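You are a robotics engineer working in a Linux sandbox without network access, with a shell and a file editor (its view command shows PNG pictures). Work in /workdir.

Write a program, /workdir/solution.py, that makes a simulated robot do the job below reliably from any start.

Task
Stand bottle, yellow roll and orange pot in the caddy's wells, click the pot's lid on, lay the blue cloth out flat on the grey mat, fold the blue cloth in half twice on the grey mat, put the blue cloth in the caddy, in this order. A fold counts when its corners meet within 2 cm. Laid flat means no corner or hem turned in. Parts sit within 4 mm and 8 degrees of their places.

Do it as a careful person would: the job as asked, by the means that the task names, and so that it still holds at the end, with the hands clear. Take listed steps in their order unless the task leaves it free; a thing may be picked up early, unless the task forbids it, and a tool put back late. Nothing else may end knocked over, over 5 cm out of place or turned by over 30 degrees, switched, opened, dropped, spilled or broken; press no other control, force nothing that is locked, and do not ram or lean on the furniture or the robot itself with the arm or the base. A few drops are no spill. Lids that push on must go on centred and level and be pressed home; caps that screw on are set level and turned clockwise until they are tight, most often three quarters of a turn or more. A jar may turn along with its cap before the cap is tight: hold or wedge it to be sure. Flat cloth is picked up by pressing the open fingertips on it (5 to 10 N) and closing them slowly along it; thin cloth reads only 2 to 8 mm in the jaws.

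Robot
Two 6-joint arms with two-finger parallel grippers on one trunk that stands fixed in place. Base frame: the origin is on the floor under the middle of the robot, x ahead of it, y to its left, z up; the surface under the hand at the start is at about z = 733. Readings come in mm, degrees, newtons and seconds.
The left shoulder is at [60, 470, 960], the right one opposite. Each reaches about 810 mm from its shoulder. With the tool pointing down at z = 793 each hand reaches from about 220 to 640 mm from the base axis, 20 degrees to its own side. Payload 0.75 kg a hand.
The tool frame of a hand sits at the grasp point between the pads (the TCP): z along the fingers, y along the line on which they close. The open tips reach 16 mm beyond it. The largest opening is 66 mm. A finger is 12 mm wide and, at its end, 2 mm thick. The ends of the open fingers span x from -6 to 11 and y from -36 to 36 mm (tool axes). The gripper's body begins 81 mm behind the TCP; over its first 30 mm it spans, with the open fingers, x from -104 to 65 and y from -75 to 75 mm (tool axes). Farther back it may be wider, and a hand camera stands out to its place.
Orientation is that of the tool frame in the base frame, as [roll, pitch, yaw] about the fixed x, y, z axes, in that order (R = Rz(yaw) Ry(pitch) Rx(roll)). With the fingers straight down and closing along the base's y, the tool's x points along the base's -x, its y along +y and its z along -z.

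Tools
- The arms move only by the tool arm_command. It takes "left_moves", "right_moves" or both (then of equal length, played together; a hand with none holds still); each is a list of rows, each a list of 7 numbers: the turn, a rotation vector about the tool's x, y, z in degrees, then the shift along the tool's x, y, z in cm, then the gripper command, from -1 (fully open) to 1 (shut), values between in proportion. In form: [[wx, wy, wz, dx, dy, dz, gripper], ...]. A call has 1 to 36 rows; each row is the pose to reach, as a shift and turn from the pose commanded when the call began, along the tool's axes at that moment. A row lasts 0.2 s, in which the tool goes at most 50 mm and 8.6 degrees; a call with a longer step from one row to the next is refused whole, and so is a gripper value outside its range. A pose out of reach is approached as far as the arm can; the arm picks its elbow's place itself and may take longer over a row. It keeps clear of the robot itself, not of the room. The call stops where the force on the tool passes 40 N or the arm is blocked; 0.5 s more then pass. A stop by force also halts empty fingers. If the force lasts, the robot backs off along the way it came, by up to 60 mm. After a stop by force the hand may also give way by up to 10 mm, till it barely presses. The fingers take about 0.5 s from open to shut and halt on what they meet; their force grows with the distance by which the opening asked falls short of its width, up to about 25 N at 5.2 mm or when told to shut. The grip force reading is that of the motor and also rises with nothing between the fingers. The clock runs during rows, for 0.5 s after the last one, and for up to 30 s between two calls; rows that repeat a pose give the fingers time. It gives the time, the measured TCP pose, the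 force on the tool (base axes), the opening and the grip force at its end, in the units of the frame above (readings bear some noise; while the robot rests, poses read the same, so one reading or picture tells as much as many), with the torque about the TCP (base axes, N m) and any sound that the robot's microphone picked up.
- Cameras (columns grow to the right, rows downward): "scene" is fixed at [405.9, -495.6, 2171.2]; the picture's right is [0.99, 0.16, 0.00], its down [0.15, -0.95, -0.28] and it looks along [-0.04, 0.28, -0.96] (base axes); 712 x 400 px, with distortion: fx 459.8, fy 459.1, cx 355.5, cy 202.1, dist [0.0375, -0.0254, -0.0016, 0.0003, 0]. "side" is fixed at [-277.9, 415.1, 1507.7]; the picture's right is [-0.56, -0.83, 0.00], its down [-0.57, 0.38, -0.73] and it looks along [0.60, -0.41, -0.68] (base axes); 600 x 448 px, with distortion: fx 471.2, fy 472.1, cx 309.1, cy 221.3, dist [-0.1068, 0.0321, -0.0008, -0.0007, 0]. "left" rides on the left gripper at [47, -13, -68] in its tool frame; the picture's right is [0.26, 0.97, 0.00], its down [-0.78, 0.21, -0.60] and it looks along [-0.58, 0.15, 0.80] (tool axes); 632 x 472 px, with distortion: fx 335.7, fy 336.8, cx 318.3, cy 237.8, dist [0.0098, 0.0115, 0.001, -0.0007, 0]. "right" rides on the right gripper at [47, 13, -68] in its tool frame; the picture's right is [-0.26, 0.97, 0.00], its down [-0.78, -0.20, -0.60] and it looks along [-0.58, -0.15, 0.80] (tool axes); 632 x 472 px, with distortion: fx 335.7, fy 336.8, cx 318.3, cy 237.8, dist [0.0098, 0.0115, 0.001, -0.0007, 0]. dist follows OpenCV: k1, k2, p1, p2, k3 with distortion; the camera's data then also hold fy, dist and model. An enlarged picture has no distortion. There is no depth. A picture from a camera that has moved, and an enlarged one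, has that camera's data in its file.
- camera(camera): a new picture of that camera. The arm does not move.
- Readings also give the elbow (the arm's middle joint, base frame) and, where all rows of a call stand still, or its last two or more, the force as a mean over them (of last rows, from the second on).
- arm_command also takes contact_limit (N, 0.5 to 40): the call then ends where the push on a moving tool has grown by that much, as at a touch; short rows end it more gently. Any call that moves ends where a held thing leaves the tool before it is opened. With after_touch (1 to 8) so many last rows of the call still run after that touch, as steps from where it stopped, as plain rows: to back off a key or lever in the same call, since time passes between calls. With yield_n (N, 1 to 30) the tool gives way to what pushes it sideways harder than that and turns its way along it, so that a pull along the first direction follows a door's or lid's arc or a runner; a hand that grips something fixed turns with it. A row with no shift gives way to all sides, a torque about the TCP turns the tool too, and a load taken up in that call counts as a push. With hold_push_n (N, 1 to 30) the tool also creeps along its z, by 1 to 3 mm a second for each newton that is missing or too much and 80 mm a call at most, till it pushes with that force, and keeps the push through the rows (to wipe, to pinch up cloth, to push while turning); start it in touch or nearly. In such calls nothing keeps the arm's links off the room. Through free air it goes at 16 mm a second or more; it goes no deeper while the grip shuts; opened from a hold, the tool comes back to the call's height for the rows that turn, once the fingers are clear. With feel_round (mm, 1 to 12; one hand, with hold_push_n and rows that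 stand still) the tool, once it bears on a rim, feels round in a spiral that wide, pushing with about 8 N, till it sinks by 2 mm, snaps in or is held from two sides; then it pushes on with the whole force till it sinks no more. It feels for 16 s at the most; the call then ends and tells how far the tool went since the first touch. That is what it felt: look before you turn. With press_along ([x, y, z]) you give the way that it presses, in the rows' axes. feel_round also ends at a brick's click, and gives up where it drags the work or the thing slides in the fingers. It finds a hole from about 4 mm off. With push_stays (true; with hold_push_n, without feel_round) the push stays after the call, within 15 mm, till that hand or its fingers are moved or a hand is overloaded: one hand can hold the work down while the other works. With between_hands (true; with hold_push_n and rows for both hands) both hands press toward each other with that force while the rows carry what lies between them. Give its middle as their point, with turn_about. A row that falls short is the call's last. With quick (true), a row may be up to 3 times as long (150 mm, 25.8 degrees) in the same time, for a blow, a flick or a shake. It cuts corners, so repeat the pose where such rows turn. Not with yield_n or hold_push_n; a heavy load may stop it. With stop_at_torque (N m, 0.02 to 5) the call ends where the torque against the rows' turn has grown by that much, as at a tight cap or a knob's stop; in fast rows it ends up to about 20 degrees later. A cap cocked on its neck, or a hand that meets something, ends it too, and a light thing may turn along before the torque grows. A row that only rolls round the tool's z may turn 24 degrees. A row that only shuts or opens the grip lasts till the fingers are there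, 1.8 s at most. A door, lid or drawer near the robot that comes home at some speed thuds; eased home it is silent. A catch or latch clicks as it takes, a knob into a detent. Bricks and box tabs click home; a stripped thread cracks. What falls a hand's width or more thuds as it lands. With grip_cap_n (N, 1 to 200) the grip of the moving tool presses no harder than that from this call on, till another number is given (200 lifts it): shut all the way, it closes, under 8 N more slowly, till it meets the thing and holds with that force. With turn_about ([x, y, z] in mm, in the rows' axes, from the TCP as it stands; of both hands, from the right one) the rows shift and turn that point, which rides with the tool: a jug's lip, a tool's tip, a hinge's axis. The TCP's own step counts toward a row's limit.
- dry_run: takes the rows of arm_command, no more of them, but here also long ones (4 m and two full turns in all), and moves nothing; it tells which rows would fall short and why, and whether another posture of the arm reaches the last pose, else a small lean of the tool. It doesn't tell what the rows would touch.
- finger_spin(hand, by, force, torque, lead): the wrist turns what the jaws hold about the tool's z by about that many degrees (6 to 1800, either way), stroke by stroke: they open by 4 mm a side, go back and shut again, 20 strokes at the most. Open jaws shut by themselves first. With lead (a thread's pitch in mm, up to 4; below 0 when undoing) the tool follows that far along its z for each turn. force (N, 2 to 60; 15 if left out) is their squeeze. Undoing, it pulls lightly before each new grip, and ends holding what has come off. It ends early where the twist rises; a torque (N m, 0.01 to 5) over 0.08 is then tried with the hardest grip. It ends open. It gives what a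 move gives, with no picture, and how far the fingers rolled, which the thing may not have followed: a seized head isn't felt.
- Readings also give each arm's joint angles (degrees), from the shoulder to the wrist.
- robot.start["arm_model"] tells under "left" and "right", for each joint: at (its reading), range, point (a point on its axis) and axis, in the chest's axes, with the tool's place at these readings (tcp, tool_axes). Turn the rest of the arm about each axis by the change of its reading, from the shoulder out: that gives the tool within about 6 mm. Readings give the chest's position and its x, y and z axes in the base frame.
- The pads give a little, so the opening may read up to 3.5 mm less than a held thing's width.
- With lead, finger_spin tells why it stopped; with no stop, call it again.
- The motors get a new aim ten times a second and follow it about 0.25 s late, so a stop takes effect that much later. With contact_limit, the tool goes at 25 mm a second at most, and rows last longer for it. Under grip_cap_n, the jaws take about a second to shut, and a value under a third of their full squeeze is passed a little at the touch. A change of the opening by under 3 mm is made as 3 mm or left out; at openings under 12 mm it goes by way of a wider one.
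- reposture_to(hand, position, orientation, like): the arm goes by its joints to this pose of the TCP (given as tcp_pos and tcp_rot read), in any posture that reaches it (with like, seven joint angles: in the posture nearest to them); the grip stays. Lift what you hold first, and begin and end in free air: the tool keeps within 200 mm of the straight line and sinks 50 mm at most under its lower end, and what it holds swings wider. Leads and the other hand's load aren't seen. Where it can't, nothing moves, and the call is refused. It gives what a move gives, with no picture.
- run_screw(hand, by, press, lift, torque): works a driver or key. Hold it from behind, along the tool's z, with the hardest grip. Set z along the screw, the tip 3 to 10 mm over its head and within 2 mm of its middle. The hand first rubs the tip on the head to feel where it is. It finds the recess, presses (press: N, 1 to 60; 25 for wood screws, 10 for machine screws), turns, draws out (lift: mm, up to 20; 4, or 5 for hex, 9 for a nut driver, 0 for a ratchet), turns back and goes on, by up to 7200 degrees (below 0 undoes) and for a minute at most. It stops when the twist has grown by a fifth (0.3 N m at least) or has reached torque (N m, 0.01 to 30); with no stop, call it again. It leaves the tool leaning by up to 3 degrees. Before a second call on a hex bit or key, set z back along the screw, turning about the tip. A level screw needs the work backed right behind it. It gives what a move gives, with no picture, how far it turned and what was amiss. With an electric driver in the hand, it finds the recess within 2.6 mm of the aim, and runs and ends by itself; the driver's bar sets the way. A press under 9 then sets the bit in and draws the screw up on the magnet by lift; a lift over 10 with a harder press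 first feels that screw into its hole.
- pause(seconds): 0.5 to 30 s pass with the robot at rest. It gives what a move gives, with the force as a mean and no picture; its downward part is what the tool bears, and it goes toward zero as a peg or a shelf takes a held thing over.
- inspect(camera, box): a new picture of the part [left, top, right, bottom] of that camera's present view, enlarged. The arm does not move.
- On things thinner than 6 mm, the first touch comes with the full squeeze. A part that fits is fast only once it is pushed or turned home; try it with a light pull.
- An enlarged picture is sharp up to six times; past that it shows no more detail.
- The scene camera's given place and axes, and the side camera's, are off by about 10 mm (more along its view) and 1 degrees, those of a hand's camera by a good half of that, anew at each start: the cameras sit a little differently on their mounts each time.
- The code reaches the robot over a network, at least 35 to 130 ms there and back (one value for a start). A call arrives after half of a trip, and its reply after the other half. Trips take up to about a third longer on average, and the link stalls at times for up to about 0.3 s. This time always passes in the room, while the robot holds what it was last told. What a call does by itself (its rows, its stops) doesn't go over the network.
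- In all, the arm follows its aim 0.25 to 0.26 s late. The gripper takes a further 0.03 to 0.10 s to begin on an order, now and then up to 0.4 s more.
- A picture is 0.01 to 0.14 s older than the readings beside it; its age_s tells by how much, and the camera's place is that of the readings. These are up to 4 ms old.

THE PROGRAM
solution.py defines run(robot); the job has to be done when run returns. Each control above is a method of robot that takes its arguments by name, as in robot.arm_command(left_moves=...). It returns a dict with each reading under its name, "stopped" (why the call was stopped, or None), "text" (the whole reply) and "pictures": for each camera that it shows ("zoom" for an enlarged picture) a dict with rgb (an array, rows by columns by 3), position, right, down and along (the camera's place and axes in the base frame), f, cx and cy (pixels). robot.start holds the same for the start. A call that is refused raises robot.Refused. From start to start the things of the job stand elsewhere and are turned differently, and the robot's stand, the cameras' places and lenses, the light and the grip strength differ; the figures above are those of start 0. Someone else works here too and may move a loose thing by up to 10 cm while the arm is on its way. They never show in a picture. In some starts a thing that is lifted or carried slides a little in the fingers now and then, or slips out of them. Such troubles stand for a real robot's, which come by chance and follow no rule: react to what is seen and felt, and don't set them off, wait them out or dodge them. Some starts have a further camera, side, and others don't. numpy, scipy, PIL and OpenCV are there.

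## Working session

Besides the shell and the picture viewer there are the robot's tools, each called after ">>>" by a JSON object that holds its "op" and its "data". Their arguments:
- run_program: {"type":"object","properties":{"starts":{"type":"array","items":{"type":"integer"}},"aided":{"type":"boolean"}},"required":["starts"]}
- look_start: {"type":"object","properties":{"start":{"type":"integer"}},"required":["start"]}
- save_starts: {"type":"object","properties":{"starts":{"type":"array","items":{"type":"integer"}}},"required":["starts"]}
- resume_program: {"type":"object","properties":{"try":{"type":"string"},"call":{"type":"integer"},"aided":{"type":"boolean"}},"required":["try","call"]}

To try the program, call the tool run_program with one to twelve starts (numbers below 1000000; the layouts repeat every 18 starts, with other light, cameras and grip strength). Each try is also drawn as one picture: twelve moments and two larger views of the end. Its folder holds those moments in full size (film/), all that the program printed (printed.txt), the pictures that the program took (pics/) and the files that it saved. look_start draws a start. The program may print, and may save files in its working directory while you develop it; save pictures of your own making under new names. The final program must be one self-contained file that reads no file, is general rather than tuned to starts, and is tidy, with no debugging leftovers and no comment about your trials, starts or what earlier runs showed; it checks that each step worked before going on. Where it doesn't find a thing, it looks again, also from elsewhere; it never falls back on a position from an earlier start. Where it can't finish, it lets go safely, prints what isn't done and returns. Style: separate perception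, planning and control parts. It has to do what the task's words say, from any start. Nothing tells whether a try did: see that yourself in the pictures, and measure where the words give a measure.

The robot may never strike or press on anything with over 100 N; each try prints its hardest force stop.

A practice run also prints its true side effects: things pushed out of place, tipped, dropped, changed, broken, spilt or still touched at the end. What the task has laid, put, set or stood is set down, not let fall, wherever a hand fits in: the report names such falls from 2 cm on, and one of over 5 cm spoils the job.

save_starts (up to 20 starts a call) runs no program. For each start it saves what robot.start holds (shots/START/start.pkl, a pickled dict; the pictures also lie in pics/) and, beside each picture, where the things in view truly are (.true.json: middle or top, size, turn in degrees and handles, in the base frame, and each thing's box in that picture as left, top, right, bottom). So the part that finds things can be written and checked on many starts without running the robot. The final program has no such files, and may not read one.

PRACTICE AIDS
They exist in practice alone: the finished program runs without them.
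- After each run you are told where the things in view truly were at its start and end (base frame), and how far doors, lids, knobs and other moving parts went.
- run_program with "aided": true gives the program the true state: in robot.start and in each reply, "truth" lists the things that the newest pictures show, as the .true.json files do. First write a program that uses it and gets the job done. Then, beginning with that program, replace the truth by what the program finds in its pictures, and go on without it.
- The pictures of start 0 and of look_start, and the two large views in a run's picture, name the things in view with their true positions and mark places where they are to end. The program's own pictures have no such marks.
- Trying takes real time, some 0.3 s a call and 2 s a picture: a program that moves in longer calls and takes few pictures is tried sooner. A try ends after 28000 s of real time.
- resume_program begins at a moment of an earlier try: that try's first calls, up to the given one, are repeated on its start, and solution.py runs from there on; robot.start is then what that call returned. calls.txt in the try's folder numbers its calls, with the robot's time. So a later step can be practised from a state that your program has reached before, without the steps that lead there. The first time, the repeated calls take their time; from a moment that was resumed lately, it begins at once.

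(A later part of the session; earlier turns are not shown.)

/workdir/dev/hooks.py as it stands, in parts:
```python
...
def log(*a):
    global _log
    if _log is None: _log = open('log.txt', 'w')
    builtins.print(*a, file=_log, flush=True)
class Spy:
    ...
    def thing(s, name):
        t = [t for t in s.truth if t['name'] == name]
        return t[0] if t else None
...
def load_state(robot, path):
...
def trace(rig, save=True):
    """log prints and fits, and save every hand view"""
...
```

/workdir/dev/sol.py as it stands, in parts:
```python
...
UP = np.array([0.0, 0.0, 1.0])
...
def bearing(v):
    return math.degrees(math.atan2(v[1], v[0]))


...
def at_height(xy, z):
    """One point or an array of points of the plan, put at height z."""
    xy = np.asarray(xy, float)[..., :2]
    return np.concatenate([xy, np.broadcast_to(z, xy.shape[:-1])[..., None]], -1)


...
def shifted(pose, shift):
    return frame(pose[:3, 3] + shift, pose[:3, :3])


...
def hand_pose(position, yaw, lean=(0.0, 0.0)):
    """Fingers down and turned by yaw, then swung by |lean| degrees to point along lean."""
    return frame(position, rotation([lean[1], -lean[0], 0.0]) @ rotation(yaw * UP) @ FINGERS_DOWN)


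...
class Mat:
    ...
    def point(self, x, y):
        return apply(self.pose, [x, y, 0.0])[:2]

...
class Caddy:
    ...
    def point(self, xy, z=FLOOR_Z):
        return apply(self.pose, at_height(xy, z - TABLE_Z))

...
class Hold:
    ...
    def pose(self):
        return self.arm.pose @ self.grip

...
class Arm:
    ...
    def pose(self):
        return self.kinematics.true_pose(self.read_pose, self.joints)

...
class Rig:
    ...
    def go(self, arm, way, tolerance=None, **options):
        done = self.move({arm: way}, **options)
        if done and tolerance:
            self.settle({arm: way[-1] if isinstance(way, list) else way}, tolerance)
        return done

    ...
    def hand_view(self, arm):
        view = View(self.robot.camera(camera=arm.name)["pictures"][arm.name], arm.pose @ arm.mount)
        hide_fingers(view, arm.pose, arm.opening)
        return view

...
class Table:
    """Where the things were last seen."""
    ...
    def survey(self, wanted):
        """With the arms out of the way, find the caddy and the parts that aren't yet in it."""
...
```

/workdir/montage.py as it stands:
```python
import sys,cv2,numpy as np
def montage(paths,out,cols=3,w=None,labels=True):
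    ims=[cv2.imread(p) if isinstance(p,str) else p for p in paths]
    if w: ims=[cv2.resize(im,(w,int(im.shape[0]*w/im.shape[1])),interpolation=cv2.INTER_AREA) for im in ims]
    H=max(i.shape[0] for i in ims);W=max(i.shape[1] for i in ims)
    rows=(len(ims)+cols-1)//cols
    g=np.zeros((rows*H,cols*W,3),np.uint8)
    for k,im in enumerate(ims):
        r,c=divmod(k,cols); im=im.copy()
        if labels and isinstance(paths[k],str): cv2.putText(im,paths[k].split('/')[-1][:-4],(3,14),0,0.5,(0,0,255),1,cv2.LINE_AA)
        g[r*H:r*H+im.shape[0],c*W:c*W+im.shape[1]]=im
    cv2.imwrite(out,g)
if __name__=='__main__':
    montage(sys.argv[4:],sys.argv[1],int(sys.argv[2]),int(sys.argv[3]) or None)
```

```bash
cd /workdir && cat src/50_control.py src/60_setup.py src/70_parts.py
```

```text
# =============================================================================
# Control: arms and cameras
# =============================================================================

class Arm:
    """What is known of one arm: its model, its last readings and what it was last told."""

    def __init__(self, name, start):
        self.name, self.side = name, 1 if name == "left" else -1
        chest = frame(start["chest position"], np.array(start["chest axes"], float).T)
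        self.kinematics = Kinematics(start["arm_model"][name], chest)
        self.read(start)
        self.start_afresh(self.read_pose)
        self.aim_opening = min(self.opening, FULL_OPENING)
        self.mount = inverse(self.read_pose) @ given_pose(start["pictures"][name])

    def read(self, reply):
        axes = Rotation.from_euler("xyz", reply[self.name + "_tcp_rot"], degrees=True).as_matrix()
        self.read_pose = frame(reply[self.name + "_tcp_pos"], axes)
        self.joints = np.array(reply[self.name + "_joint angles"], float)[Kinematics.JOINTS]
        self.opening = float(reply[self.name + "_gripper_width"])
        self.force = np.array(reply.get(self.name + "_mean force", reply[self.name + "_wrist_force"]), float)

    @property
    def pose(self):
        return self.kinematics.true_pose(self.read_pose, self.joints)

    @property
    def position(self):
        return self.pose[:3, 3]

    @property
    def tips(self):
        return apply(self.pose, TIPS)

    def start_afresh(self, command):
        """The motors have been given a new aim by something else than rows."""
        self.command, self.aim = command, self.pose
        self.drive, self.bias = np.zeros(6), np.zeros(6)

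    def next_command(self, pose):
        """The command that takes the tool on to the pose, each joint led by what friction holds it back."""
        solve = self.kinematics.solve
        self.drive = np.clip(self.drive + wrap(solve(pose) - solve(self.aim)) / 0.12, -1, 1)
        self.aim = pose
        lever = norm(self.kinematics.shoulder_to_wrist(pose)[:2])
        friction = np.array([0.24, 0.08 + 0.001 * lever, 0.3, 0.12, 0.04, 0.26])
        return self.kinematics.motor_pose(pose, self.drive * friction + self.bias)

    def learn_sag(self):
        """In free air, what the tool lacks of its aim is added to the commands to come."""
        error = wrap(self.kinematics.solve(self.aim) - self.kinematics.solve(self.pose))
        self.bias, self.aim = np.clip(self.bias + error, -2.5, 2.5), self.pose

    def between(self, start, end, share):
        """A pose on the straight way, turning the way that keeps the wrist within its range."""
        (yaw0, lean0), (yaw1, lean1) = yaw_and_lean(start), yaw_and_lean(end)
        yaw0, yaw1 = (self.unwound(yaw, pose) for yaw, pose in ((yaw0, start), (yaw1, end)))
        return hand_pose(start[:3, 3] + share * (end[:3, 3] - start[:3, 3]),
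                         yaw0 + share * (yaw1 - yaw0), lean0 + share * (lean1 - lean0))

    def unwound(self, yaw, pose):
        azimuth = self.kinematics.azimuth(pose[:3, 3] - self.kinematics.hand * pose[:3, 2])
        return azimuth + wrap(yaw - azimuth)


class Rig:
    """The robot's controls, in true poses of the base frame."""

    ROWS = 36

    def __init__(self, robot):
        self.robot = robot
        self.left, self.right = Arm("left", robot.start), Arm("right", robot.start)
        self.arms = (self.left, self.right)
        self.fixed_views = {name: View(picture) for name, picture in robot.start["pictures"].items()
                            if name in ("scene", "side")}
        self.heard = ""

    def other(self, arm):
        return self.right if arm is self.left else self.left

    def _take(self, reply):
        self.reply = reply
        self.heard += " ".join(line for line in reply["text"].lower().splitlines() if "sound" in line)
        for arm in self.arms:
            arm.read(reply)
        return reply

    def play(self, tracks, pressing=False, **options):
        """Play rows of (pose, opening) for each arm; False if the robot cut them short."""
        rows = self._within_row_limits({arm: [(arm.next_command(pose), opening) for pose, opening in track]
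                                        for arm, track in tracks.items()})
        for first in range(0, len(next(iter(rows.values()))), self.ROWS):
            moves = {}
            for arm, commands in rows.items():
                part = commands[first:first + self.ROWS]
                moves[arm.name + "_moves"] = [self._row(arm.command, *row) for row in part]
                arm.command, arm.aim_opening = part[-1]
            reply = self._take(self.robot.arm_command(**moves, **options))
            if reply["stopped"] or "out of reach" in reply["text"]:
                for arm in tracks:
                    arm.start_afresh(arm.read_pose)
                return False
        for arm in tracks:
            if "hold_push_n" in options:
                arm.start_afresh(arm.read_pose)
            elif not pressing:
                arm.learn_sag()
        return True

    @staticmethod
    def _within_row_limits(rows):
        short = {arm: [] for arm in rows}
        for k in range(len(next(iter(rows.values())))):
            steps = {arm: (rows[arm][k - 1][0] if k else arm.command, *rows[arm][k]) for arm in rows}
            count = max(1, math.ceil(max(max(np.divide(pose_gap(a, b), (48.0, 8.3))) for a, b, _ in steps.values())))
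            for arm, (a, b, opening) in steps.items():
                short[arm] += [(blend(a, b, (n + 1) / count), opening) for n in range(count)]
        return short

    def reposture(self, arm, pose):
        """Go to the pose by the joints, ending elbow up with the wrist unflipped."""
        command = arm.kinematics.motor_pose(pose)
        like = np.insert(arm.kinematics.solve(pose), 2, 0.0)
        angles = Rotation.from_matrix(command[:3, :3]).as_euler("xyz", degrees=True)
        self._take(self.robot.reposture_to(hand=arm.name, position=command[:3, 3].tolist(),
                                           orientation=angles.tolist(), like=like.tolist()))
        arm.start_afresh(command)

    @staticmethod
    def _row(origin, command, opening):
        step = inverse(origin) @ command
        grip = float(np.clip(1 - 2 * opening / FULL_OPENING, -1, 1))
        return [*map(float, rotation_vector(step[:3, :3])), *map(float, step[:3, 3] / 10), grip]

    def move(self, ways, speed=200.0, opening=None, rest=0, **options):
        """Move arms together along straight lines through equally many poses each."""
        ways = {arm: [arm.aim] + (way if isinstance(way, list) else [way]) for arm, way in ways.items()}
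        tracks = {arm: [] for arm in ways}
        for leg in range(len(next(iter(ways.values()))) - 1):
            rows = 0
            for arm, way in ways.items():
                start, end = way[leg], way[leg + 1]
                quarters = [arm.between(start, end, share) for share in np.linspace(0, 1, 5)]
                distance, angle = 4 * np.max([pose_gap(a, b) for a, b in zip(quarters, quarters[1:])], 0)
                rows = max(rows, math.ceil(distance / (0.2 * speed) - 1e-6), math.ceil(angle / 7.0 - 1e-3))
            for arm, way in ways.items():
                width = arm.aim_opening if opening is None else opening
                tracks[arm] += [(arm.between(way[leg], way[leg + 1], (k + 1) / rows), width) for k in range(rows)]
        for arm, way in ways.items():
            tracks[arm] += [(way[-1], arm.aim_opening if opening is None else opening)] * (rest + (not tracks[arm]))
        return self.play(tracks, **options)

    def settle(self, goals, tolerance=1.0, tries=4):
        """Work off what friction and sag leave between the tools and their goals."""
        for _ in range(tries):
            ways = {arm: goal for arm, goal in goals.items()
                    if max(np.divide(pose_gap(arm.pose, goal), (1.0, 0.6))) > tolerance}
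            if not ways or not self.move(ways, speed=60, rest=2):
                break

    def go(self, arm, way, tolerance=None, **options):
        done = self.move({arm: way}, **options)
        if done and tolerance:
            self.settle({arm: way[-1] if isinstance(way, list) else way}, tolerance)
        return done

    def travel(self, goals, height=905.0, **options):
        """Take the tools to their goals over the top of all that stands on the table."""
        ways = {}
        for arm, goal in goals.items():
            ends = [within_reach(arm, shifted(pose, UP * max(0.0, height - pose[2, 3]))) for pose in (arm.aim, goal)]
            ways[arm] = ends + [goal]
        return self.move(ways, **options)

    def set_opening(self, arms, opening, rows=1, **options):
        """Bring the jaws to the opening, over so many rows."""
        return self.play({arm: [(arm.aim, width) for width in np.linspace(arm.aim_opening, opening, rows + 1)[1:]]
                          for arm in arms}, **options)

    def pause(self, seconds):
        self._take(self.robot.pause(seconds=seconds))

    def hand_view(self, arm):
        view = View(self.robot.camera(camera=arm.name)["pictures"][arm.name], arm.pose @ arm.mount)
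        hide_fingers(view, arm.pose, arm.opening)
        return view

    def glimpse(self, arm):
        picture = self.robot.camera(camera=arm.name)["pictures"][arm.name]
        return Glimpse(View(picture), arm.read_pose, arm.joints, arm.opening)

    def overview(self, camera="scene"):
        return View(self.robot.camera(camera=camera)["pictures"][camera], self.fixed_views[camera].pose)

    def close_up(self, points, camera="scene"):
        """An enlarged picture from a fixed camera of the part that holds the points."""
        whole = self.fixed_views[camera]
        pixels = whole.project(points)
        low = np.clip(pixels.min(0) - 3, 0, whole.size - 20)
        high = np.clip(pixels.max(0) + 3, low + 20, whole.size)
        reply = self.robot.inspect(camera=camera, box=[int(v) for v in (*low, *high)])
        return View(reply["pictures"]["zoom"], whole.pose)


# =============================================================================
# Control: getting ready
# =============================================================================

def park_pose(arm):
    """Folded back over the robot's own stand, out of the fixed cameras' way."""
    return hand_pose([150.0, arm.side * 215.0, 1010.0], -arm.side * 75.0)


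def park(rig, arms=None):
    goals = {arm: park_pose(arm) for arm in arms or rig.arms if pose_gap(arm.aim, park_pose(arm))[0] > 30}
    if goals:
        rig.travel(goals)


def gauge_poses(arm, mat):
    """Poses, as varied as the work's, from which the hand's camera sees the mat's edges."""
    poses = []
    for x, y, z, yaw, lean, towards in ((-150, 150, 985, 0, 0, 0), (-70, 200, 930, -75, 5, 0),
                                        (-30, 120, 880, -115, 25, -20), (-10, 40, 950, 0, 30, 10),
                                        (-90, 10, 900, 75, 15, -20), (-140, 60, 850, 35, 0, 0)):
        position = at_height(mat.point(x, arm.side * y), z)
        azimuth = arm.kinematics.azimuth(position)
        pose = hand_pose(position, azimuth + arm.side * yaw, lean * heading(azimuth + arm.side * towards))
        while arm.kinematics.slack(pose) < 25:
            pose = shifted(pose, at_height(-10 * heading(azimuth), 0))
        poses.append(pose)
    return poses


def calibrate(rig):
    """Find the mat, and gauge both arms and the fixed cameras on it."""
    park(rig)
    mat = find_mat(rig.overview())
    if mat is None:
        raise Failure("the grey mat was not found")
    gauges = []
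    for arm in rig.arms:
        glimpses = []
        for pose in gauge_poses(arm, mat):
            rig.go(arm, pose, speed=200, opening=FULL_OPENING, rest=2)
            glimpses.append(rig.glimpse(arm))
        park(rig, [arm])
        gauges.append(ArmGauge(arm.kinematics, arm.mount, glimpses))
    mounts, mat, shares = fit_arms(gauges, mat)
    if min(shares) < 0.5:
        raise Failure("the arms could not be gauged on the mat")
    for arm, mount in zip(rig.arms, mounts):
        arm.mount, arm.aim = mount, arm.pose
    for camera, whole in list(rig.fixed_views.items()):
        view = rig.close_up(np.concatenate([mat.corners + d for d in at_height(rectangle(35, 35), 0)]), camera)
        rough = find_mat(view)
        fit = rough and fit_fixed_camera(view, rough, 40.0)
        if fit:
            whole.pose = mat.pose @ inverse(fit[1].pose) @ fit[0]
        elif camera == "scene":
            raise Failure("the scene camera could not be gauged on the mat")
        else:
            del rig.fixed_views[camera]
    return mat


# =============================================================================
# Control: keeping track of the table
# =============================================================================

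class Table:
    """Where the things were last seen."""

    def __init__(self, rig, mat):
        self.rig, self.mat = rig, mat
        self.caddy, self.parts, self.stowed, self.cloth_posts = None, {}, [], []
        far = mat.centre[0] + MAT_SIDE / 2 + WALL_BEYOND_MAT
        self.zones = [((220, mat.centre[1] + y0), (far, mat.centre[1] + y1))
                      for y0, y1 in ((120, 520), (-220, 200), (-620, -140))]

    def zone_view(self, zone, camera):
        (x0, y0), (x1, y1) = zone
        return self.rig.close_up(box_points((x0, x1), (y0, y1), (TABLE_Z, 830), 1000), camera)

    def survey(self, wanted):
        """With the arms out of the way, find the caddy and the parts that aren't yet in it."""
        park(self.rig)
        self.parts, caddy = {}, None
        for camera in self.rig.fixed_views:
            views = [self.zone_view(zone, camera) for zone in self.zones]
            caddy = caddy or find_caddy(views[2], *self.zones[2]) or find_caddy(views[1], *self.zones[1])
            for part in PARTS:
                for view, zone in zip(views, self.zones):
                    if part not in self.stowed and part not in self.parts:
                        pose = find_part(view, part, *zone, self.mat.floor)
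                        if pose is not None:
                            self.parts[part] = pose
            if camera == "scene":
                self.note_cloth(views[0], self.zones[0])
            if caddy and (wanted is None or wanted in self.parts):
                break
        if caddy is None:
            raise Failure("the caddy was not found")
        self.caddy = caddy

    def note_cloth(self, view, zone):
        blue, grid = plan_image(view, colour_field(view, "blue"), *zone, 5.0, 745.0)
        cloth = ndimage.binary_opening(blue > 0.5, iterations=4)
        self.cloth_posts = [(*xy, 20, 790) for xy in grid[::4, ::4][cloth[::4, ::4]]]

    def obstacles(self, without=None):
        posts = list(self.cloth_posts)
        posts += [(*self.caddy.point(xy)[:2], 16, RIM_Z) for xy in plan_grid((-87, -122), (88, 123), 24.5).reshape(-1, 2)]
        for part in PARTS:
            pose = frame(self.caddy.seat(part)) if part in self.stowed else self.parts.get(part)
            if part is not without and pose is not None:
                top = part.hull(pose)[:, 2].max()
                posts += [(*apply(pose, UP * z)[:2], part.radius, top) for z in np.linspace(0, part.height, 4)]
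        return Obstacles(self.mat, posts)

    def refit_caddy(self, view, hold=None):
        """Take the caddy's place from a hand camera's picture; False if that doesn't show it there."""
        for part in self.stowed:
            view.hide(part.hull(frame(self.caddy.seat(part))), margin=4)
        if hold:
            view.hide(hold.part.hull(hold.pose), margin=2)
        caddy, share = self.caddy.fitted(view)
        if share > 0.45:
            self.caddy = caddy
        return share > 0.45


# =============================================================================
# Control: putting the round parts in the caddy
# =============================================================================

class Mishap(Exception):
    """Something isn't where it was, or has left the hand: look again and go on from there."""


class Stower:
    """Brings the round parts to the caddy: the left hand passes them over the mat to the right one."""

    TRIES = 10
    CARRY_HEIGHT = 14.0

    def __init__(self, rig, table):
        self.rig, self.table = rig, table

    def stow(self, part):
        for _ in range(self.TRIES):
            self.table.survey(part)
            if part not in self.table.parts:
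                continue
            try:
                if self._advance(part):
                    self.table.stowed.append(part)
                    return
            except Mishap as mishap:
                print(f"{mishap}; looking again")
        raise Failure(f"the {part.name} could not be put in its place")

    def _advance(self, part):
        """Take the part one stage further; True once it is home."""
        rig, table = self.rig, self.table
        foot, obstacles = table.parts[part][:3, 3], table.obstacles(part)
        seat = table.caddy.seat(part)
        facing = bearing(table.caddy.point((0, 40)) - seat)
        if table.mat.local(foot)[1] < 100 and plan_transfer(rig.right, part, foot, seat, obstacles, facing):
            hold, yaw = self._take(rig.right, part, seat, facing)
            self._carry(hold, seat + UP * self._depth(part), yaw)
            return self._insert(hold, yaw)
        spot = relay_spot(table.mat, obstacles)
        hold, yaw = self._take(rig.left, part, spot)
        self._carry(hold, spot, yaw)
        self._set_down(hold, spot, yaw)
        return False

    @staticmethod
    def _depth(part):
        return 7.0 if part is LID else RIM_Z - FLOOR_Z

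    def _take(self, arm, part, goal, facing=None):
        """Look at the part from just above it, then grip it; returns the hold and the hand's yaw for the goal."""
        rig, table = self.rig, self.table
        foot, obstacles, plan = table.parts[part][:3, 3], table.obstacles(part), None
        over = part.height - part.grip_height + 8
        for _ in range(5):
            if plan is None:
                plan = plan_transfer(arm, part, foot, goal, obstacles, facing)
                if plan is None:
                    raise Mishap(f"the {part.name} is out of this hand's reach")
                hover = shifted(upright_grasp(part, foot, *plan[:2]), (over + 30) * UP)
                rig.travel({arm: within_reach(arm, hover)}, opening=part_opening(part), rest=2)
            seen = find_part(rig.hand_view(arm), part, foot[:2] - 130, foot[:2] + 130, table.mat.floor)
            if seen is None:
                raise Mishap(f"the {part.name} is no longer where it was")
            moved, foot = norm(seen[:2, 3] - foot[:2]), at_height(seen[:2, 3], table.mat.floor(seen[:2, 3]))
            grasp = upright_grasp(part, foot, *plan[:2])
            if moved > 12:
                plan = None
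            elif moved < 2.5 and pose_gap(arm.pose, shifted(grasp, (over + 6) * UP))[0] < 4:
                break
            else:
                rig.go(arm, shifted(grasp, (over + 6) * UP), tolerance=1.5, speed=80, rest=1)
        else:
            raise Mishap(f"the hand could not be brought over the {part.name}")
        if not rig.go(arm, shifted(grasp, 8 * UP), speed=80, contact_limit=14):
            raise Mishap(f"the fingers met something beside the {part.name}")
        rig.go(arm, grasp, speed=40, rest=1)
        rig.set_opening([arm], part.grip_width + 4, rows=2)
        rig.set_opening([arm], 0, pressing=True)
        if abs(arm.opening - part.grip_width) > 5:
            rig.set_opening([arm], part_opening(part))
            raise Mishap(f"the {part.name} was missed")
        grip = inverse(arm.pose) @ frame(foot)
        grip[1, 3] = 0.0
        return Hold(arm, part, arm.pose @ grip), plan[2]

    def _check(self, hold):
        if hold.lost:
            raise Mishap(f"the {hold.part.name} has slipped out of the hand")

    def _look_at(self, hold):
        """A picture from the hand, which also tells how the part now sits in it."""
        self._check(hold)
        view = self.rig.hand_view(hold.arm)
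        pose = find_held(view, hold.part, hold.arm.pose, hold.pose)
        if pose is not None:
            hold.grip = inverse(hold.arm.pose) @ pose
        return view

    def _carry(self, hold, goal, yaw):
        """Carry the part low, round what stands in the way and watching it, till it hangs over the goal."""
        arm, part = hold.arm, hold.part
        obstacles = self.table.obstacles(part)
        start_yaw = arm.unwound(yaw_and_lean(arm.pose)[0], arm.pose)
        way = obstacles.low_way(hold.foot[:2], goal, part.radius)
        for foot, share in zip(way + UP * self.CARRY_HEIGHT, np.linspace(-1.5, 1, len(way))):
            turn = start_yaw + (yaw - start_yaw) * max(share, 0.0)
            self.rig.go(arm, within_reach(arm, hold.hand_for(foot, turn), 3), speed=120)
            self._look_at(hold)
            if hold.loose:
                self._put_aside(hold, obstacles)

    def _put_aside(self, hold, obstacles):
        """Right a part that has slid in the fingers and stand it on the nearest free spot, to grip it anew."""
        arm, part = hold.arm, hold.part
        self.rig.pause(0.6)
        self._look_at(hold)
        spot = obstacles.free_spot(hold.foot[:2], part.radius)
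        top = max(obstacles.top(hold.foot[:2], part.radius + 5), obstacles.top(spot[:2], part.radius + 5))
        yaw = righting_yaw(hold, spot, obstacles)
        rise = max(0.0, top + 12 - part.hull(hold.pose)[:, 2].min())
        way = [shifted(arm.aim, rise * UP), hold.hand_for(at_height(hold.foot, top + 14), yaw_and_lean(arm.aim)[0]),
               hold.hand_for(at_height(spot, top + 14), yaw)]
        self.rig.go(arm, [within_reach(arm, pose, 3) for pose in way], speed=80, rest=1)
        self._set_down(hold, spot, yaw)
        raise Mishap(f"the {part.name} slid in the fingers and was set down")

    def _set_down(self, hold, spot, yaw):
        for _ in range(3):
            self.rig.go(hold.arm, hold.hand_for(spot + 7 * UP, yaw), speed=50, rest=1)
            self._look_at(hold)
            if tilt(hold.pose) < 3 and hold.foot[2] > spot[2] + 2:
                break
        self.rig.go(hold.arm, hold.hand_for(spot - 2 * UP, yaw), speed=25, rest=1, pressing=True)
        self._check(hold)
        self._let_go(hold, part_opening(hold.part) + 8 * hold.loose)

    def _let_go(self, hold, opening):
        arm, part = hold.arm, hold.part
        self.rig.play({arm: [(arm.aim, width) for width in (arm.opening, arm.opening + 6, opening)]}, pressing=True)
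        clear = shifted(arm.pose, UP * (hold.foot[2] + part.height + 16 - arm.tips[2]))
        self.rig.go(arm, within_reach(arm, clear, 3), speed=60, rest=1)

    def _align(self, hold, yaw):
        """Bring the part's foot over the mouth of its place, seeing both in one picture."""
        for _ in range(6):
            if not self.table.refit_caddy(self._look_at(hold), hold):
                raise Failure("the caddy is not where it was")
            seat = self.table.caddy.seat(hold.part)
            mouth = seat + UP * (self._depth(hold.part) + 4)
            if norm((hold.foot - mouth)[:2]) < 1.2 and abs(hold.foot[2] - mouth[2]) < 3 and tilt(hold.pose) < 1.5:
                break
            self.rig.go(hold.arm, hold.hand_for(mouth, yaw), tolerance=0.9, speed=40, rest=2)
        return seat

    def _insert(self, hold, yaw):
        rig, arm, part = self.rig, hold.arm, hold.part
        depth = self._depth(part)
        for _ in range(5):
            seat = self._align(hold, yaw)
            rig.go(arm, hold.hand_for(seat + UP * (depth - 9), yaw), speed=20, rest=2, pressing=True)
            self._check(hold)
            print("in", part.name, hold.foot - seat, arm.force)
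            if hold.foot[2] < seat[2] + depth - 4:
                break
            rig.go(arm, hold.hand_for(seat + UP * (depth + 7), yaw), speed=40, rest=1)
        rig.go(arm, hold.hand_for(seat - UP * (30 if part is LID else 4), yaw), speed=25, rest=2, pressing=True)
        print("home", part.name, hold.foot - seat, arm.force, rig.heard)
        rig.go(arm, shifted(arm.pose, -UP), speed=40, pressing=True)
        self._let_go(hold, part.grip_width + 10)
        view = rig.hand_view(arm)
        pose, share = fit_part(view, part, frame(seat), [4, 4, 6, 3, 3, 1], (8, 4, 2, 1))
        print("seen", pose[:3, 3] - seat, tilt(pose), share, rig.reply["text"] if part is LID else "")
        return True
```

```bash
cd /workdir && cat dev/hooks.py dev/e10.py dev/hv.py dev/util.py last.sh build.py; python3 dev/hv.py 018_ "[150]" 1.5
```

```text
import pickle, time, os, builtins
np.set_printoptions(precision=1, suppress=True, linewidth=170)
_log = None
def log(*a):
    global _log
    if _log is None: _log = open('log.txt', 'w')
    builtins.print(*a, file=_log, flush=True)
class Spy:
    def __init__(s, robot, start=None):
        s._r = robot; s.start = start or robot.start; s.Refused = robot.Refused; s.truth = robot.start.get('truth'); s.n = 0; s.t0 = time.time(); s.rec = []
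    def __getattr__(s, name):
        f = getattr(s._r, name)
        def g(**k):
            r = f(**k); s.n += 1; s.last = r; s.rec.append((name, k, {a: b for a, b in r.items() if a not in ('pictures', 'truth')}))
            if r.get('truth'): s.truth = r['truth']
            if r.get('stopped'): log('   [stopped]', s.n, r['stopped'])
            extra = [l for l in r['text'].splitlines() if name not in ('camera', 'inspect', 'dry_run') and not l.startswith(('time', 'left_', 'right_', 'chest', 'left joints', 'right joints'))]
            if extra: log('   [text]', s.n, extra)
            return r
        return g
    def thing(s, name):
        t = [t for t in s.truth if t['name'] == name]
        return t[0] if t else None
def save_state(rig, name='state', **more):
    robot, rig.robot = rig.robot, None
    st = dict(arms=[(a.kinematics.joint_offsets, a.kinematics.base_offset, a.mount, a.command, a.aim_opening, a.aim, a.drive, a.bias) for a in rig.arms],
              fixed={k: v.pose for k, v in rig.fixed_views.items()}, start=robot.start, n=robot.n, more=more)
    rig.robot = robot
    pickle.dump(st, open(name + '.pkl', 'wb')); log('saved', name, 'at call', robot.n, 'real', round(time.time() - robot.t0))
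def load_state(robot, path):
    st = pickle.load(open(path, 'rb')); now = robot.start
    spy = Spy(robot, st['start']); spy.n = st['n']; rig = Rig(spy)
    for a, v in zip(rig.arms, st['arms']):
        a.kinematics.joint_offsets, a.kinematics.base_offset, a.mount, a.command, a.aim_opening, a.aim, a.drive, a.bias = v
    for k in list(rig.fixed_views):
        if k in st['fixed']: rig.fixed_views[k].pose = st['fixed'][k]
        else: del rig.fixed_views[k]
    rig.pause(0.5)
    return rig, st['more']
def save_view(view, name):
    cv2.imwrite(name + '.png', view.rgb[..., ::-1].astype(np.uint8))
    pickle.dump({k: v for k, v in view.__dict__.items() if k in ('focal', 'centre', 'distortion', 'pose', 'size', 'hidden')}, open(name + '.view', 'wb'))
def corners(rig, mat):
    """true cloth corners in the program's frame"""
    rig.close_up(at_height(np.array([[230,-300],[720,-300],[720,480],[230,480.]]),733))
    c = rig.robot.thing('blue cloth'); m = [t for t in rig.robot.start['truth'] if t['name'] == 'grey mat'][0]
    return apply(mat.pose @ inverse(plan_pose(m['top'], 0)), c['own_corners']), c['lies_open']
def reach_pose(arm, p, closing, slack=15, prefer=None):
    best = None
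    for yaw in (closing - 90, closing + 90):
        for lean in range(0, 46, 3):
            for sg in (1,):
                T = hand_pose(p, yaw, sg * lean * heading(yaw))
                if arm.kinematics.reaches(T, slack):
                    cost = lean + 0.1 * abs(wrap(yaw - (arm.kinematics.azimuth(p) if prefer is None else prefer)))
                    if best is None or cost < best[0]: best = (cost, T)
def air_pose(arm, p, yaw=None, least=0, slack=15):
    az = arm.kinematics.azimuth(p)
    for lean in range(least, 100, 2):
        T = hand_pose(p, az if yaw is None else yaw, lean * heading(az))
        if arm.kinematics.reaches(T, slack): return T
    raise Failure('no air pose %s' % p)
def tip_pose(T):
    return shifted(T, -TIP_REACH * T[:3, 2])
def st(arm): return (arm.name, 'tip', apply(arm.pose, [0, 0, 16]), 'F', arm.force, 'open', arm.opening)
def pinch(rig, spots, opening=40, depth=9, rows=6, tag=None):
    Ts = {}
    for a, (p, closing) in spots.items():
        T = reach_pose(a, at_height(p, 749), closing); Ts[a] = tip_pose(frame(at_height(p, 733), T[:3, :3]))
    rig.move({a: [shifted(a.aim, UP * max(0, 830 - a.aim[2, 3])), shifted(T, UP * 90), shifted(T, UP * 22)] for a, T in Ts.items()}, opening=opening)
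    rig.settle({a: shifted(T, UP * 22) for a, T in Ts.items()}, 1.5)
    rig.move({a: shifted(a.aim, -UP * (22 + depth)) for a, T in Ts.items()}, speed=50)
    for a in Ts:
        log('  pressed', st(a), 'want', spots[a][0], 'lean', norm(yaw_and_lean(Ts[a])[1]))
        if tag: save_view(rig.hand_view(a), tag + '0' + a.name)
    rig.set_opening(list(Ts), 0, rows=rows)
    rig.move({a: shifted(T, UP * 40) for a, T in Ts.items()}, speed=80)
    for a in Ts:
        log('  lifted', st(a))
        if tag: save_view(rig.hand_view(a), tag + '1' + a.name)
    return Ts
def down_pose(arm, p, yaw=None, slack=15):
    az = arm.kinematics.azimuth(p)
    for lean in range(0, 100, 2):
        T = tip_pose(hand_pose(p, az if yaw is None else yaw, lean * heading(az)))
        if arm.kinematics.reaches(T, slack): return T
    raise Failure('no pose %s' % p)
def shot(rig, mat, name, pad=30):
    save_view(rig.close_up(np.concatenate([mat.corners + d for d in at_height(rectangle(pad, pad), 0)])), name)
def trace(rig, save=True):
    """log prints and fits, and save every hand view"""
    g = globals(); g['print'] = lambda *a: log(rig.robot.n, *a)
    old = rig.hand_view
    def hv(arm):
        v = old(arm)
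        if save: save_view(v, 'h%03d' % rig.robot.n)
        return v
    rig.hand_view = hv
def wrap_log(owner, name, fmt):
    g = globals(); old = g[name] if owner is None else getattr(owner, name)
    def f(*a, **k):
        r = old(*a, **k); t = fmt(r, *a)
        if t is not None: log('     .' + name, *t)
        return r
    if owner is None: g[name] = f
    else: setattr(owner, name, f)
def run(robot):
    robot=Spy(robot);rig=Rig(robot);mat=calibrate(rig);save_state(rig,mat=(mat.centre,mat.yaw));trace(rig);F=[]
    def keep(v,shapes,pose):
        F.append((robot.n,[(c,s.moved(pose).points) for c,s in shapes]));pickle.dump(F,open('fits.pkl','wb'))
    def fh(r,v,part,H,exp):
        if r is None: return robot.n,'NOT SEEN'
        keep(v,part.outlines(r,v.eye),r)
        if norm(r[:3,3]-exp[:3,3])>1.5: return robot.n,part.name,'foot',r[:3,3],'pads',apply(inverse(r),apply(H,PADS)),'tilt %.1f'%tilt(r)
    def fp(r,v,part,*a):
        if v.focal[0]<400:
            if r is None: return robot.n,'NOT SEEN'
            keep(v,part.outlines(r,v.eye),r);return robot.n,part.name,r[:3,3]
    def fc(r,c,v,*a):
        if v.focal[0]<400:
            keep(v,c.outlines(r[0].pose,v.eye),r[0].pose);return robot.n,r[0].pose[:3,3],'%.1f %.2f'%(bearing(r[0].pose[:2,0]),r[1])
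    wrap_log(None,'find_held',fh);wrap_log(None,'find_part',fp);wrap_log(Caddy,'fitted',fc)
    table=Table(rig,mat);st=Stower(rig,table)
    try:
        for p in PARTS:
            st.stow(p);log(p.name,'done',robot.n,round(time.time()-robot.t0))
    except Failure as e: log('FAIL',e)
    park(rig);save_state(rig,'stowed',mat=(mat.centre,mat.yaw),caddy=table.caddy.pose)
from util import *
d=sorted(glob.glob('/workdir/runs/*'+sys.argv[1]+'*'))[-1];F=pickle.load(open(d+'/fits.pkl','rb')) if os.path.exists(d+'/fits.pkl') else [];ims=[]
for f in sorted(glob.glob(d+'/h*.png')):
    n=int(os.path.basename(f)[1:-4])
    if len(sys.argv)>2 and n not in eval(sys.argv[2]): continue
    v=load_view(f);im=v.rgb.copy()
    for k,sh in F:
        if k==n:
            for c,p in sh: draw(im,v.project(p),(255,0,0) if c not in('green','shade') else (255,0,255),1)
    cv2.putText(im,str(n),(5,25),0,.8,(255,0,0),2);s=float(sys.argv[3]) if len(sys.argv)>3 else .8;ims.append(cv2.resize(im,None,fx=s,fy=s,interpolation=cv2.INTER_AREA))
out('m',ims,min(len(ims),int(2.6/s)))
import sys,pickle,glob,os; sys.path.insert(0,'/workdir/dev')
from sol import *
np.set_printoptions(precision=1,suppress=True,linewidth=200)
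def load_view(name):
    name=name[:-4] if name.endswith('.png') else name
    v=View.__new__(View);v.__dict__.update(pickle.load(open(name+'.view','rb')));v.rgb=cv2.imread(name+'.png')[...,::-1].astype(np.float32);v.fields={};return v
def warp(v,P):
    px=v.project(P).astype(np.float32);return cv2.remap(v.rgb,px[...,0],px[...,1],cv2.INTER_CUBIC)
def out(name,ims,cols=None):
    if isinstance(ims,list):
        h=max(i.shape[0] for i in ims);w=max(i.shape[1] for i in ims);cols=cols or len(ims)
        ims=[np.pad(i if i.ndim==3 else np.dstack([i]*3),((0,h-i.shape[0]),(0,w-i.shape[1]),(0,0))) for i in ims]
        while len(ims)%cols: ims.append(ims[0]*0)
        ims=np.vstack([np.hstack(ims[k:k+cols]) for k in range(0,len(ims),cols)])
    cv2.imwrite('/workdir/pics/'+name+'.png',np.clip(ims,0,255).astype(np.uint8)[...,::-1])
def draw(im,px,c=(255,0,0),r=1):
    for p in np.reshape(px,(-1,2)): cv2.circle(im,tuple(int(round(a)) for a in p),r,c,-1)
import json
def pic(path):
    p=json.load(open(path[:-4]+'.json'));p['rgb']=cv2.imread(path)[...,::-1];return p
d=$(ls -d /workdir/runs/* | tail -1); echo $d; cut -c1-${W:-220} $d/log.txt | tail -${N:-70}; tail -5 $d/printed.txt | cut -c1-300
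f=$(ls $d/${1:-a}*.png 2>/dev/null); [ -n "$f" ] && python3 /workdir/montage.py /workdir/pics/m.png ${2:-3} ${3:-500} $f
import glob,sys
src=''.join(open(f).read() for f in sorted(glob.glob('/workdir/src/*.py')))
open('/workdir/dev/sol.py','w').write(src)
if len(sys.argv)>1:
    src+=open('/workdir/dev/hooks.py').read()+open(sys.argv[1]).read()
open('/workdir/solution.py','w').write(src.rstrip()+'\n')
```

View /workdir/pics/m.png

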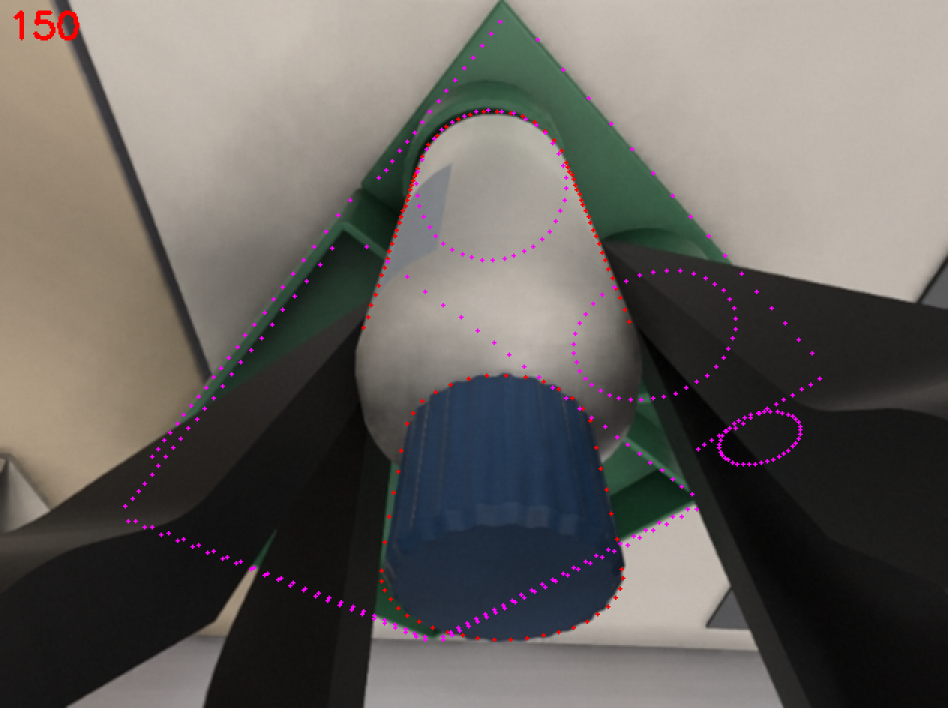

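```bash
cd /workdir && python3 - <<'E'
import json
t=json.load(open('shots/1/pics/000_scene.true.json')) if True else 0
print(json.dumps(t)[:2500])
E
cat > dev/e11.py <<'E'
def run(robot):
    rig,more=load_state(robot,'/workdir/runs/018_start1/state.pkl');mat=Mat(*more['mat']);trace(rig)
    table=Table(rig,mat);table.survey(None);c=table.caddy;arm=rig.right
    log(c.pose, rig.robot.thing('caddy'))
    pickle.dump(c.pose,open('caddy.pkl','wb'))
    y0=bearing(c.pose[:2,0])
    for xy,z,yaw in (((0,70),880,0),((0,70),860,-90),((-60,90),830,-90),((60,90),830,-90),((0,90),830,-150),((0,-30),900,-30),((-70,70),840,30)):
        p=c.point(xy,z)
        rig.go(arm,[shifted(arm.aim,UP*max(0,900-arm.aim[2,3])),hand_pose(at_height(p,900),y0+yaw),hand_pose(p,y0+yaw)],rest=2,opening=66)
        rig.hand_view(arm)
E
python3 build.py dev/e11.py
```

```text
{"time_s": 0.0, "things": [{"name": "caddy", "centre": [464.0, -336.0, 745.0], "size": [196.0, 266.0, 30.0], "yaw": 50.0, "tilt": 0, "foot_top_z": [730.0, 760.0], "box": [357, 236, 466, 335]}, {"name": "small cleaner bottle", "centre": [307.0, 428.0, 782.0], "size": [40.0, 40.0, 104.0], "yaw": 63.0, "tilt": 0, "foot_top_z": [730.0, 834.0], "box": [290, 48, 303, 73]}, {"name": "bag roll", "centre": [372.0, 295.0, 772.0], "size": [28.0, 28.0, 85.0], "yaw": 105.0, "tilt": 0, "foot_top_z": [730.0, 815.0], "box": [323, 85, 334, 104]}, {"name": "shard pot", "centre": [396.0, 380.0, 760.0], "size": [52.0, 52.0, 60.0], "yaw": -47.0, "tilt": 0, "foot_top_z": [730.0, 790.0], "box": [321, 57, 338, 82]}, {"name": "shard pot lid", "centre": [486.0, 284.0, 743.0], "size": [54.0, 54.0, 27.0], "yaw": 111.0, "tilt": 0, "foot_top_z": [730.0, 757.0], "box": [356, 86, 373, 102]}, {"name": "blue cloth", "centre": [630.0, 314.0, 751.0], "corners": [[553.0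, 328.0, 731.0], [580.0, 196.0, 734.0], [646.0, 172.0, 736.0], [651.0, 424.0, 743.0]], "top_z": 796.0, "own_corners": [[656.0, 418.0, 731.0], [650.0, 329.0, 731.0], [580.0, 196.0, 734.0], [553.0, 328.0, 731.0]], "lies_open": 0.26, "box": [379, 39, 424, 114]}, {"name": "grey mat", "top": [475.0, 29.0, 733.0], "size": [366.0, 366.0], "yaw": -90.0}, {"name": "caddy", "top": [491.0, -358.0, 734.0], "size": [190.0, 190.0], "yaw": 50.0}]}
```

>>> {"op": "resume_program", "data": {"try": "018_start1", "call": 30, "aided": true}}

```text
start 1: the program ran to its end; ended at 73 s after 18 calls; force stops 0; side effects: none; picture: runs/019_start1/film.png
truly, at the start (base frame, mm): caddy middle [464.0, -336.0, 745.0], turned 50.0 degrees; small cleaner bottle middle [307.0, 428.0, 782.0], turned 63.0 degrees; bag roll middle [372.0, 295.0, 772.0], turned 105.0 degrees; shard pot middle [396.0, 380.0, 760.0], turned -47.0 degrees; shard pot lid middle [486.0, 284.0, 743.0], turned 111.0 degrees; blue cloth middle [630.0, 314.0, 751.0], its own corners [[656.0, 418.0, 731.0], [650.0, 329.0, 731.0], [580.0, 196.0, 734.0], [553.0, 328.0, 731.0]], 26% lying open; grey mat top [475.0, 29.0, 733.0], turned -90.0 degrees; caddy top [491.0, -358.0, 734.0], turned 50.0 degrees
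truly, at the end (base frame, mm): caddy middle [464.0, -336.0, 745.0], turned 50.0 degrees; small cleaner bottle middle [307.0, 428.0, 782.0], turned 63.0 degrees; bag roll middle [372.0, 295.0, 772.0], turned 105.0 degrees; shard pot middle [396.0, 380.0, 760.0], turned -47.0 degrees; shard pot lid middle [486.0, 284.0, 743.0], turned 111.0 degrees; blue cloth middle [630.0, 314.0, 751.0], its own corners [[656.0, 418.0, 731.0], [650.0, 329.0, 731.0], [580.0, 196.0, 734.0], [553.0, 328.0, 731.0]], 26% lying open; grey mat top [475.0, 29.0, 733.0], turned -90.0 degrees; caddy top [491.0, -358.0, 734.0], turned 50.0 degrees; blue tablet carton middle [268.0, -555.0, 738.0], turned 3.0 degrees; green tablet carton middle [128.0, -555.0, 738.0], turned -2.0 degrees; white order box left lid wing middle [338.0, -673.0, 731.0], turned to 0.0 degrees (shut 90.0, open 0.0)
truly, parts that move: white order box left lid wing turns from 90 (shut) to 0 (open) degrees: 0 at the start, 0 to 0 on the way, 0 at the end; white order box left back ear turns from 90 (shut) to 0 (open) degrees: 0 at the start, 0 to 0 on the way, 0 at the end
```

```bash
cd /workdir && bash last.sh h 3 632
```

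```text
/workdir/runs/019_start1
[[   0.6   -0.8    0.   466.7]
 [   0.8    0.6   -0.  -333.3]
 [   0.     0.     1.   731.7]
 [   0.     0.     0.     1. ]] {'name': 'caddy', 'centre': [464.0, -336.0, 745.0], 'size': [196.0, 266.0, 30.0], 'yaw': 50.0, 'tilt': 0, 'foot_top_z': [730.0, 760.0]}
```

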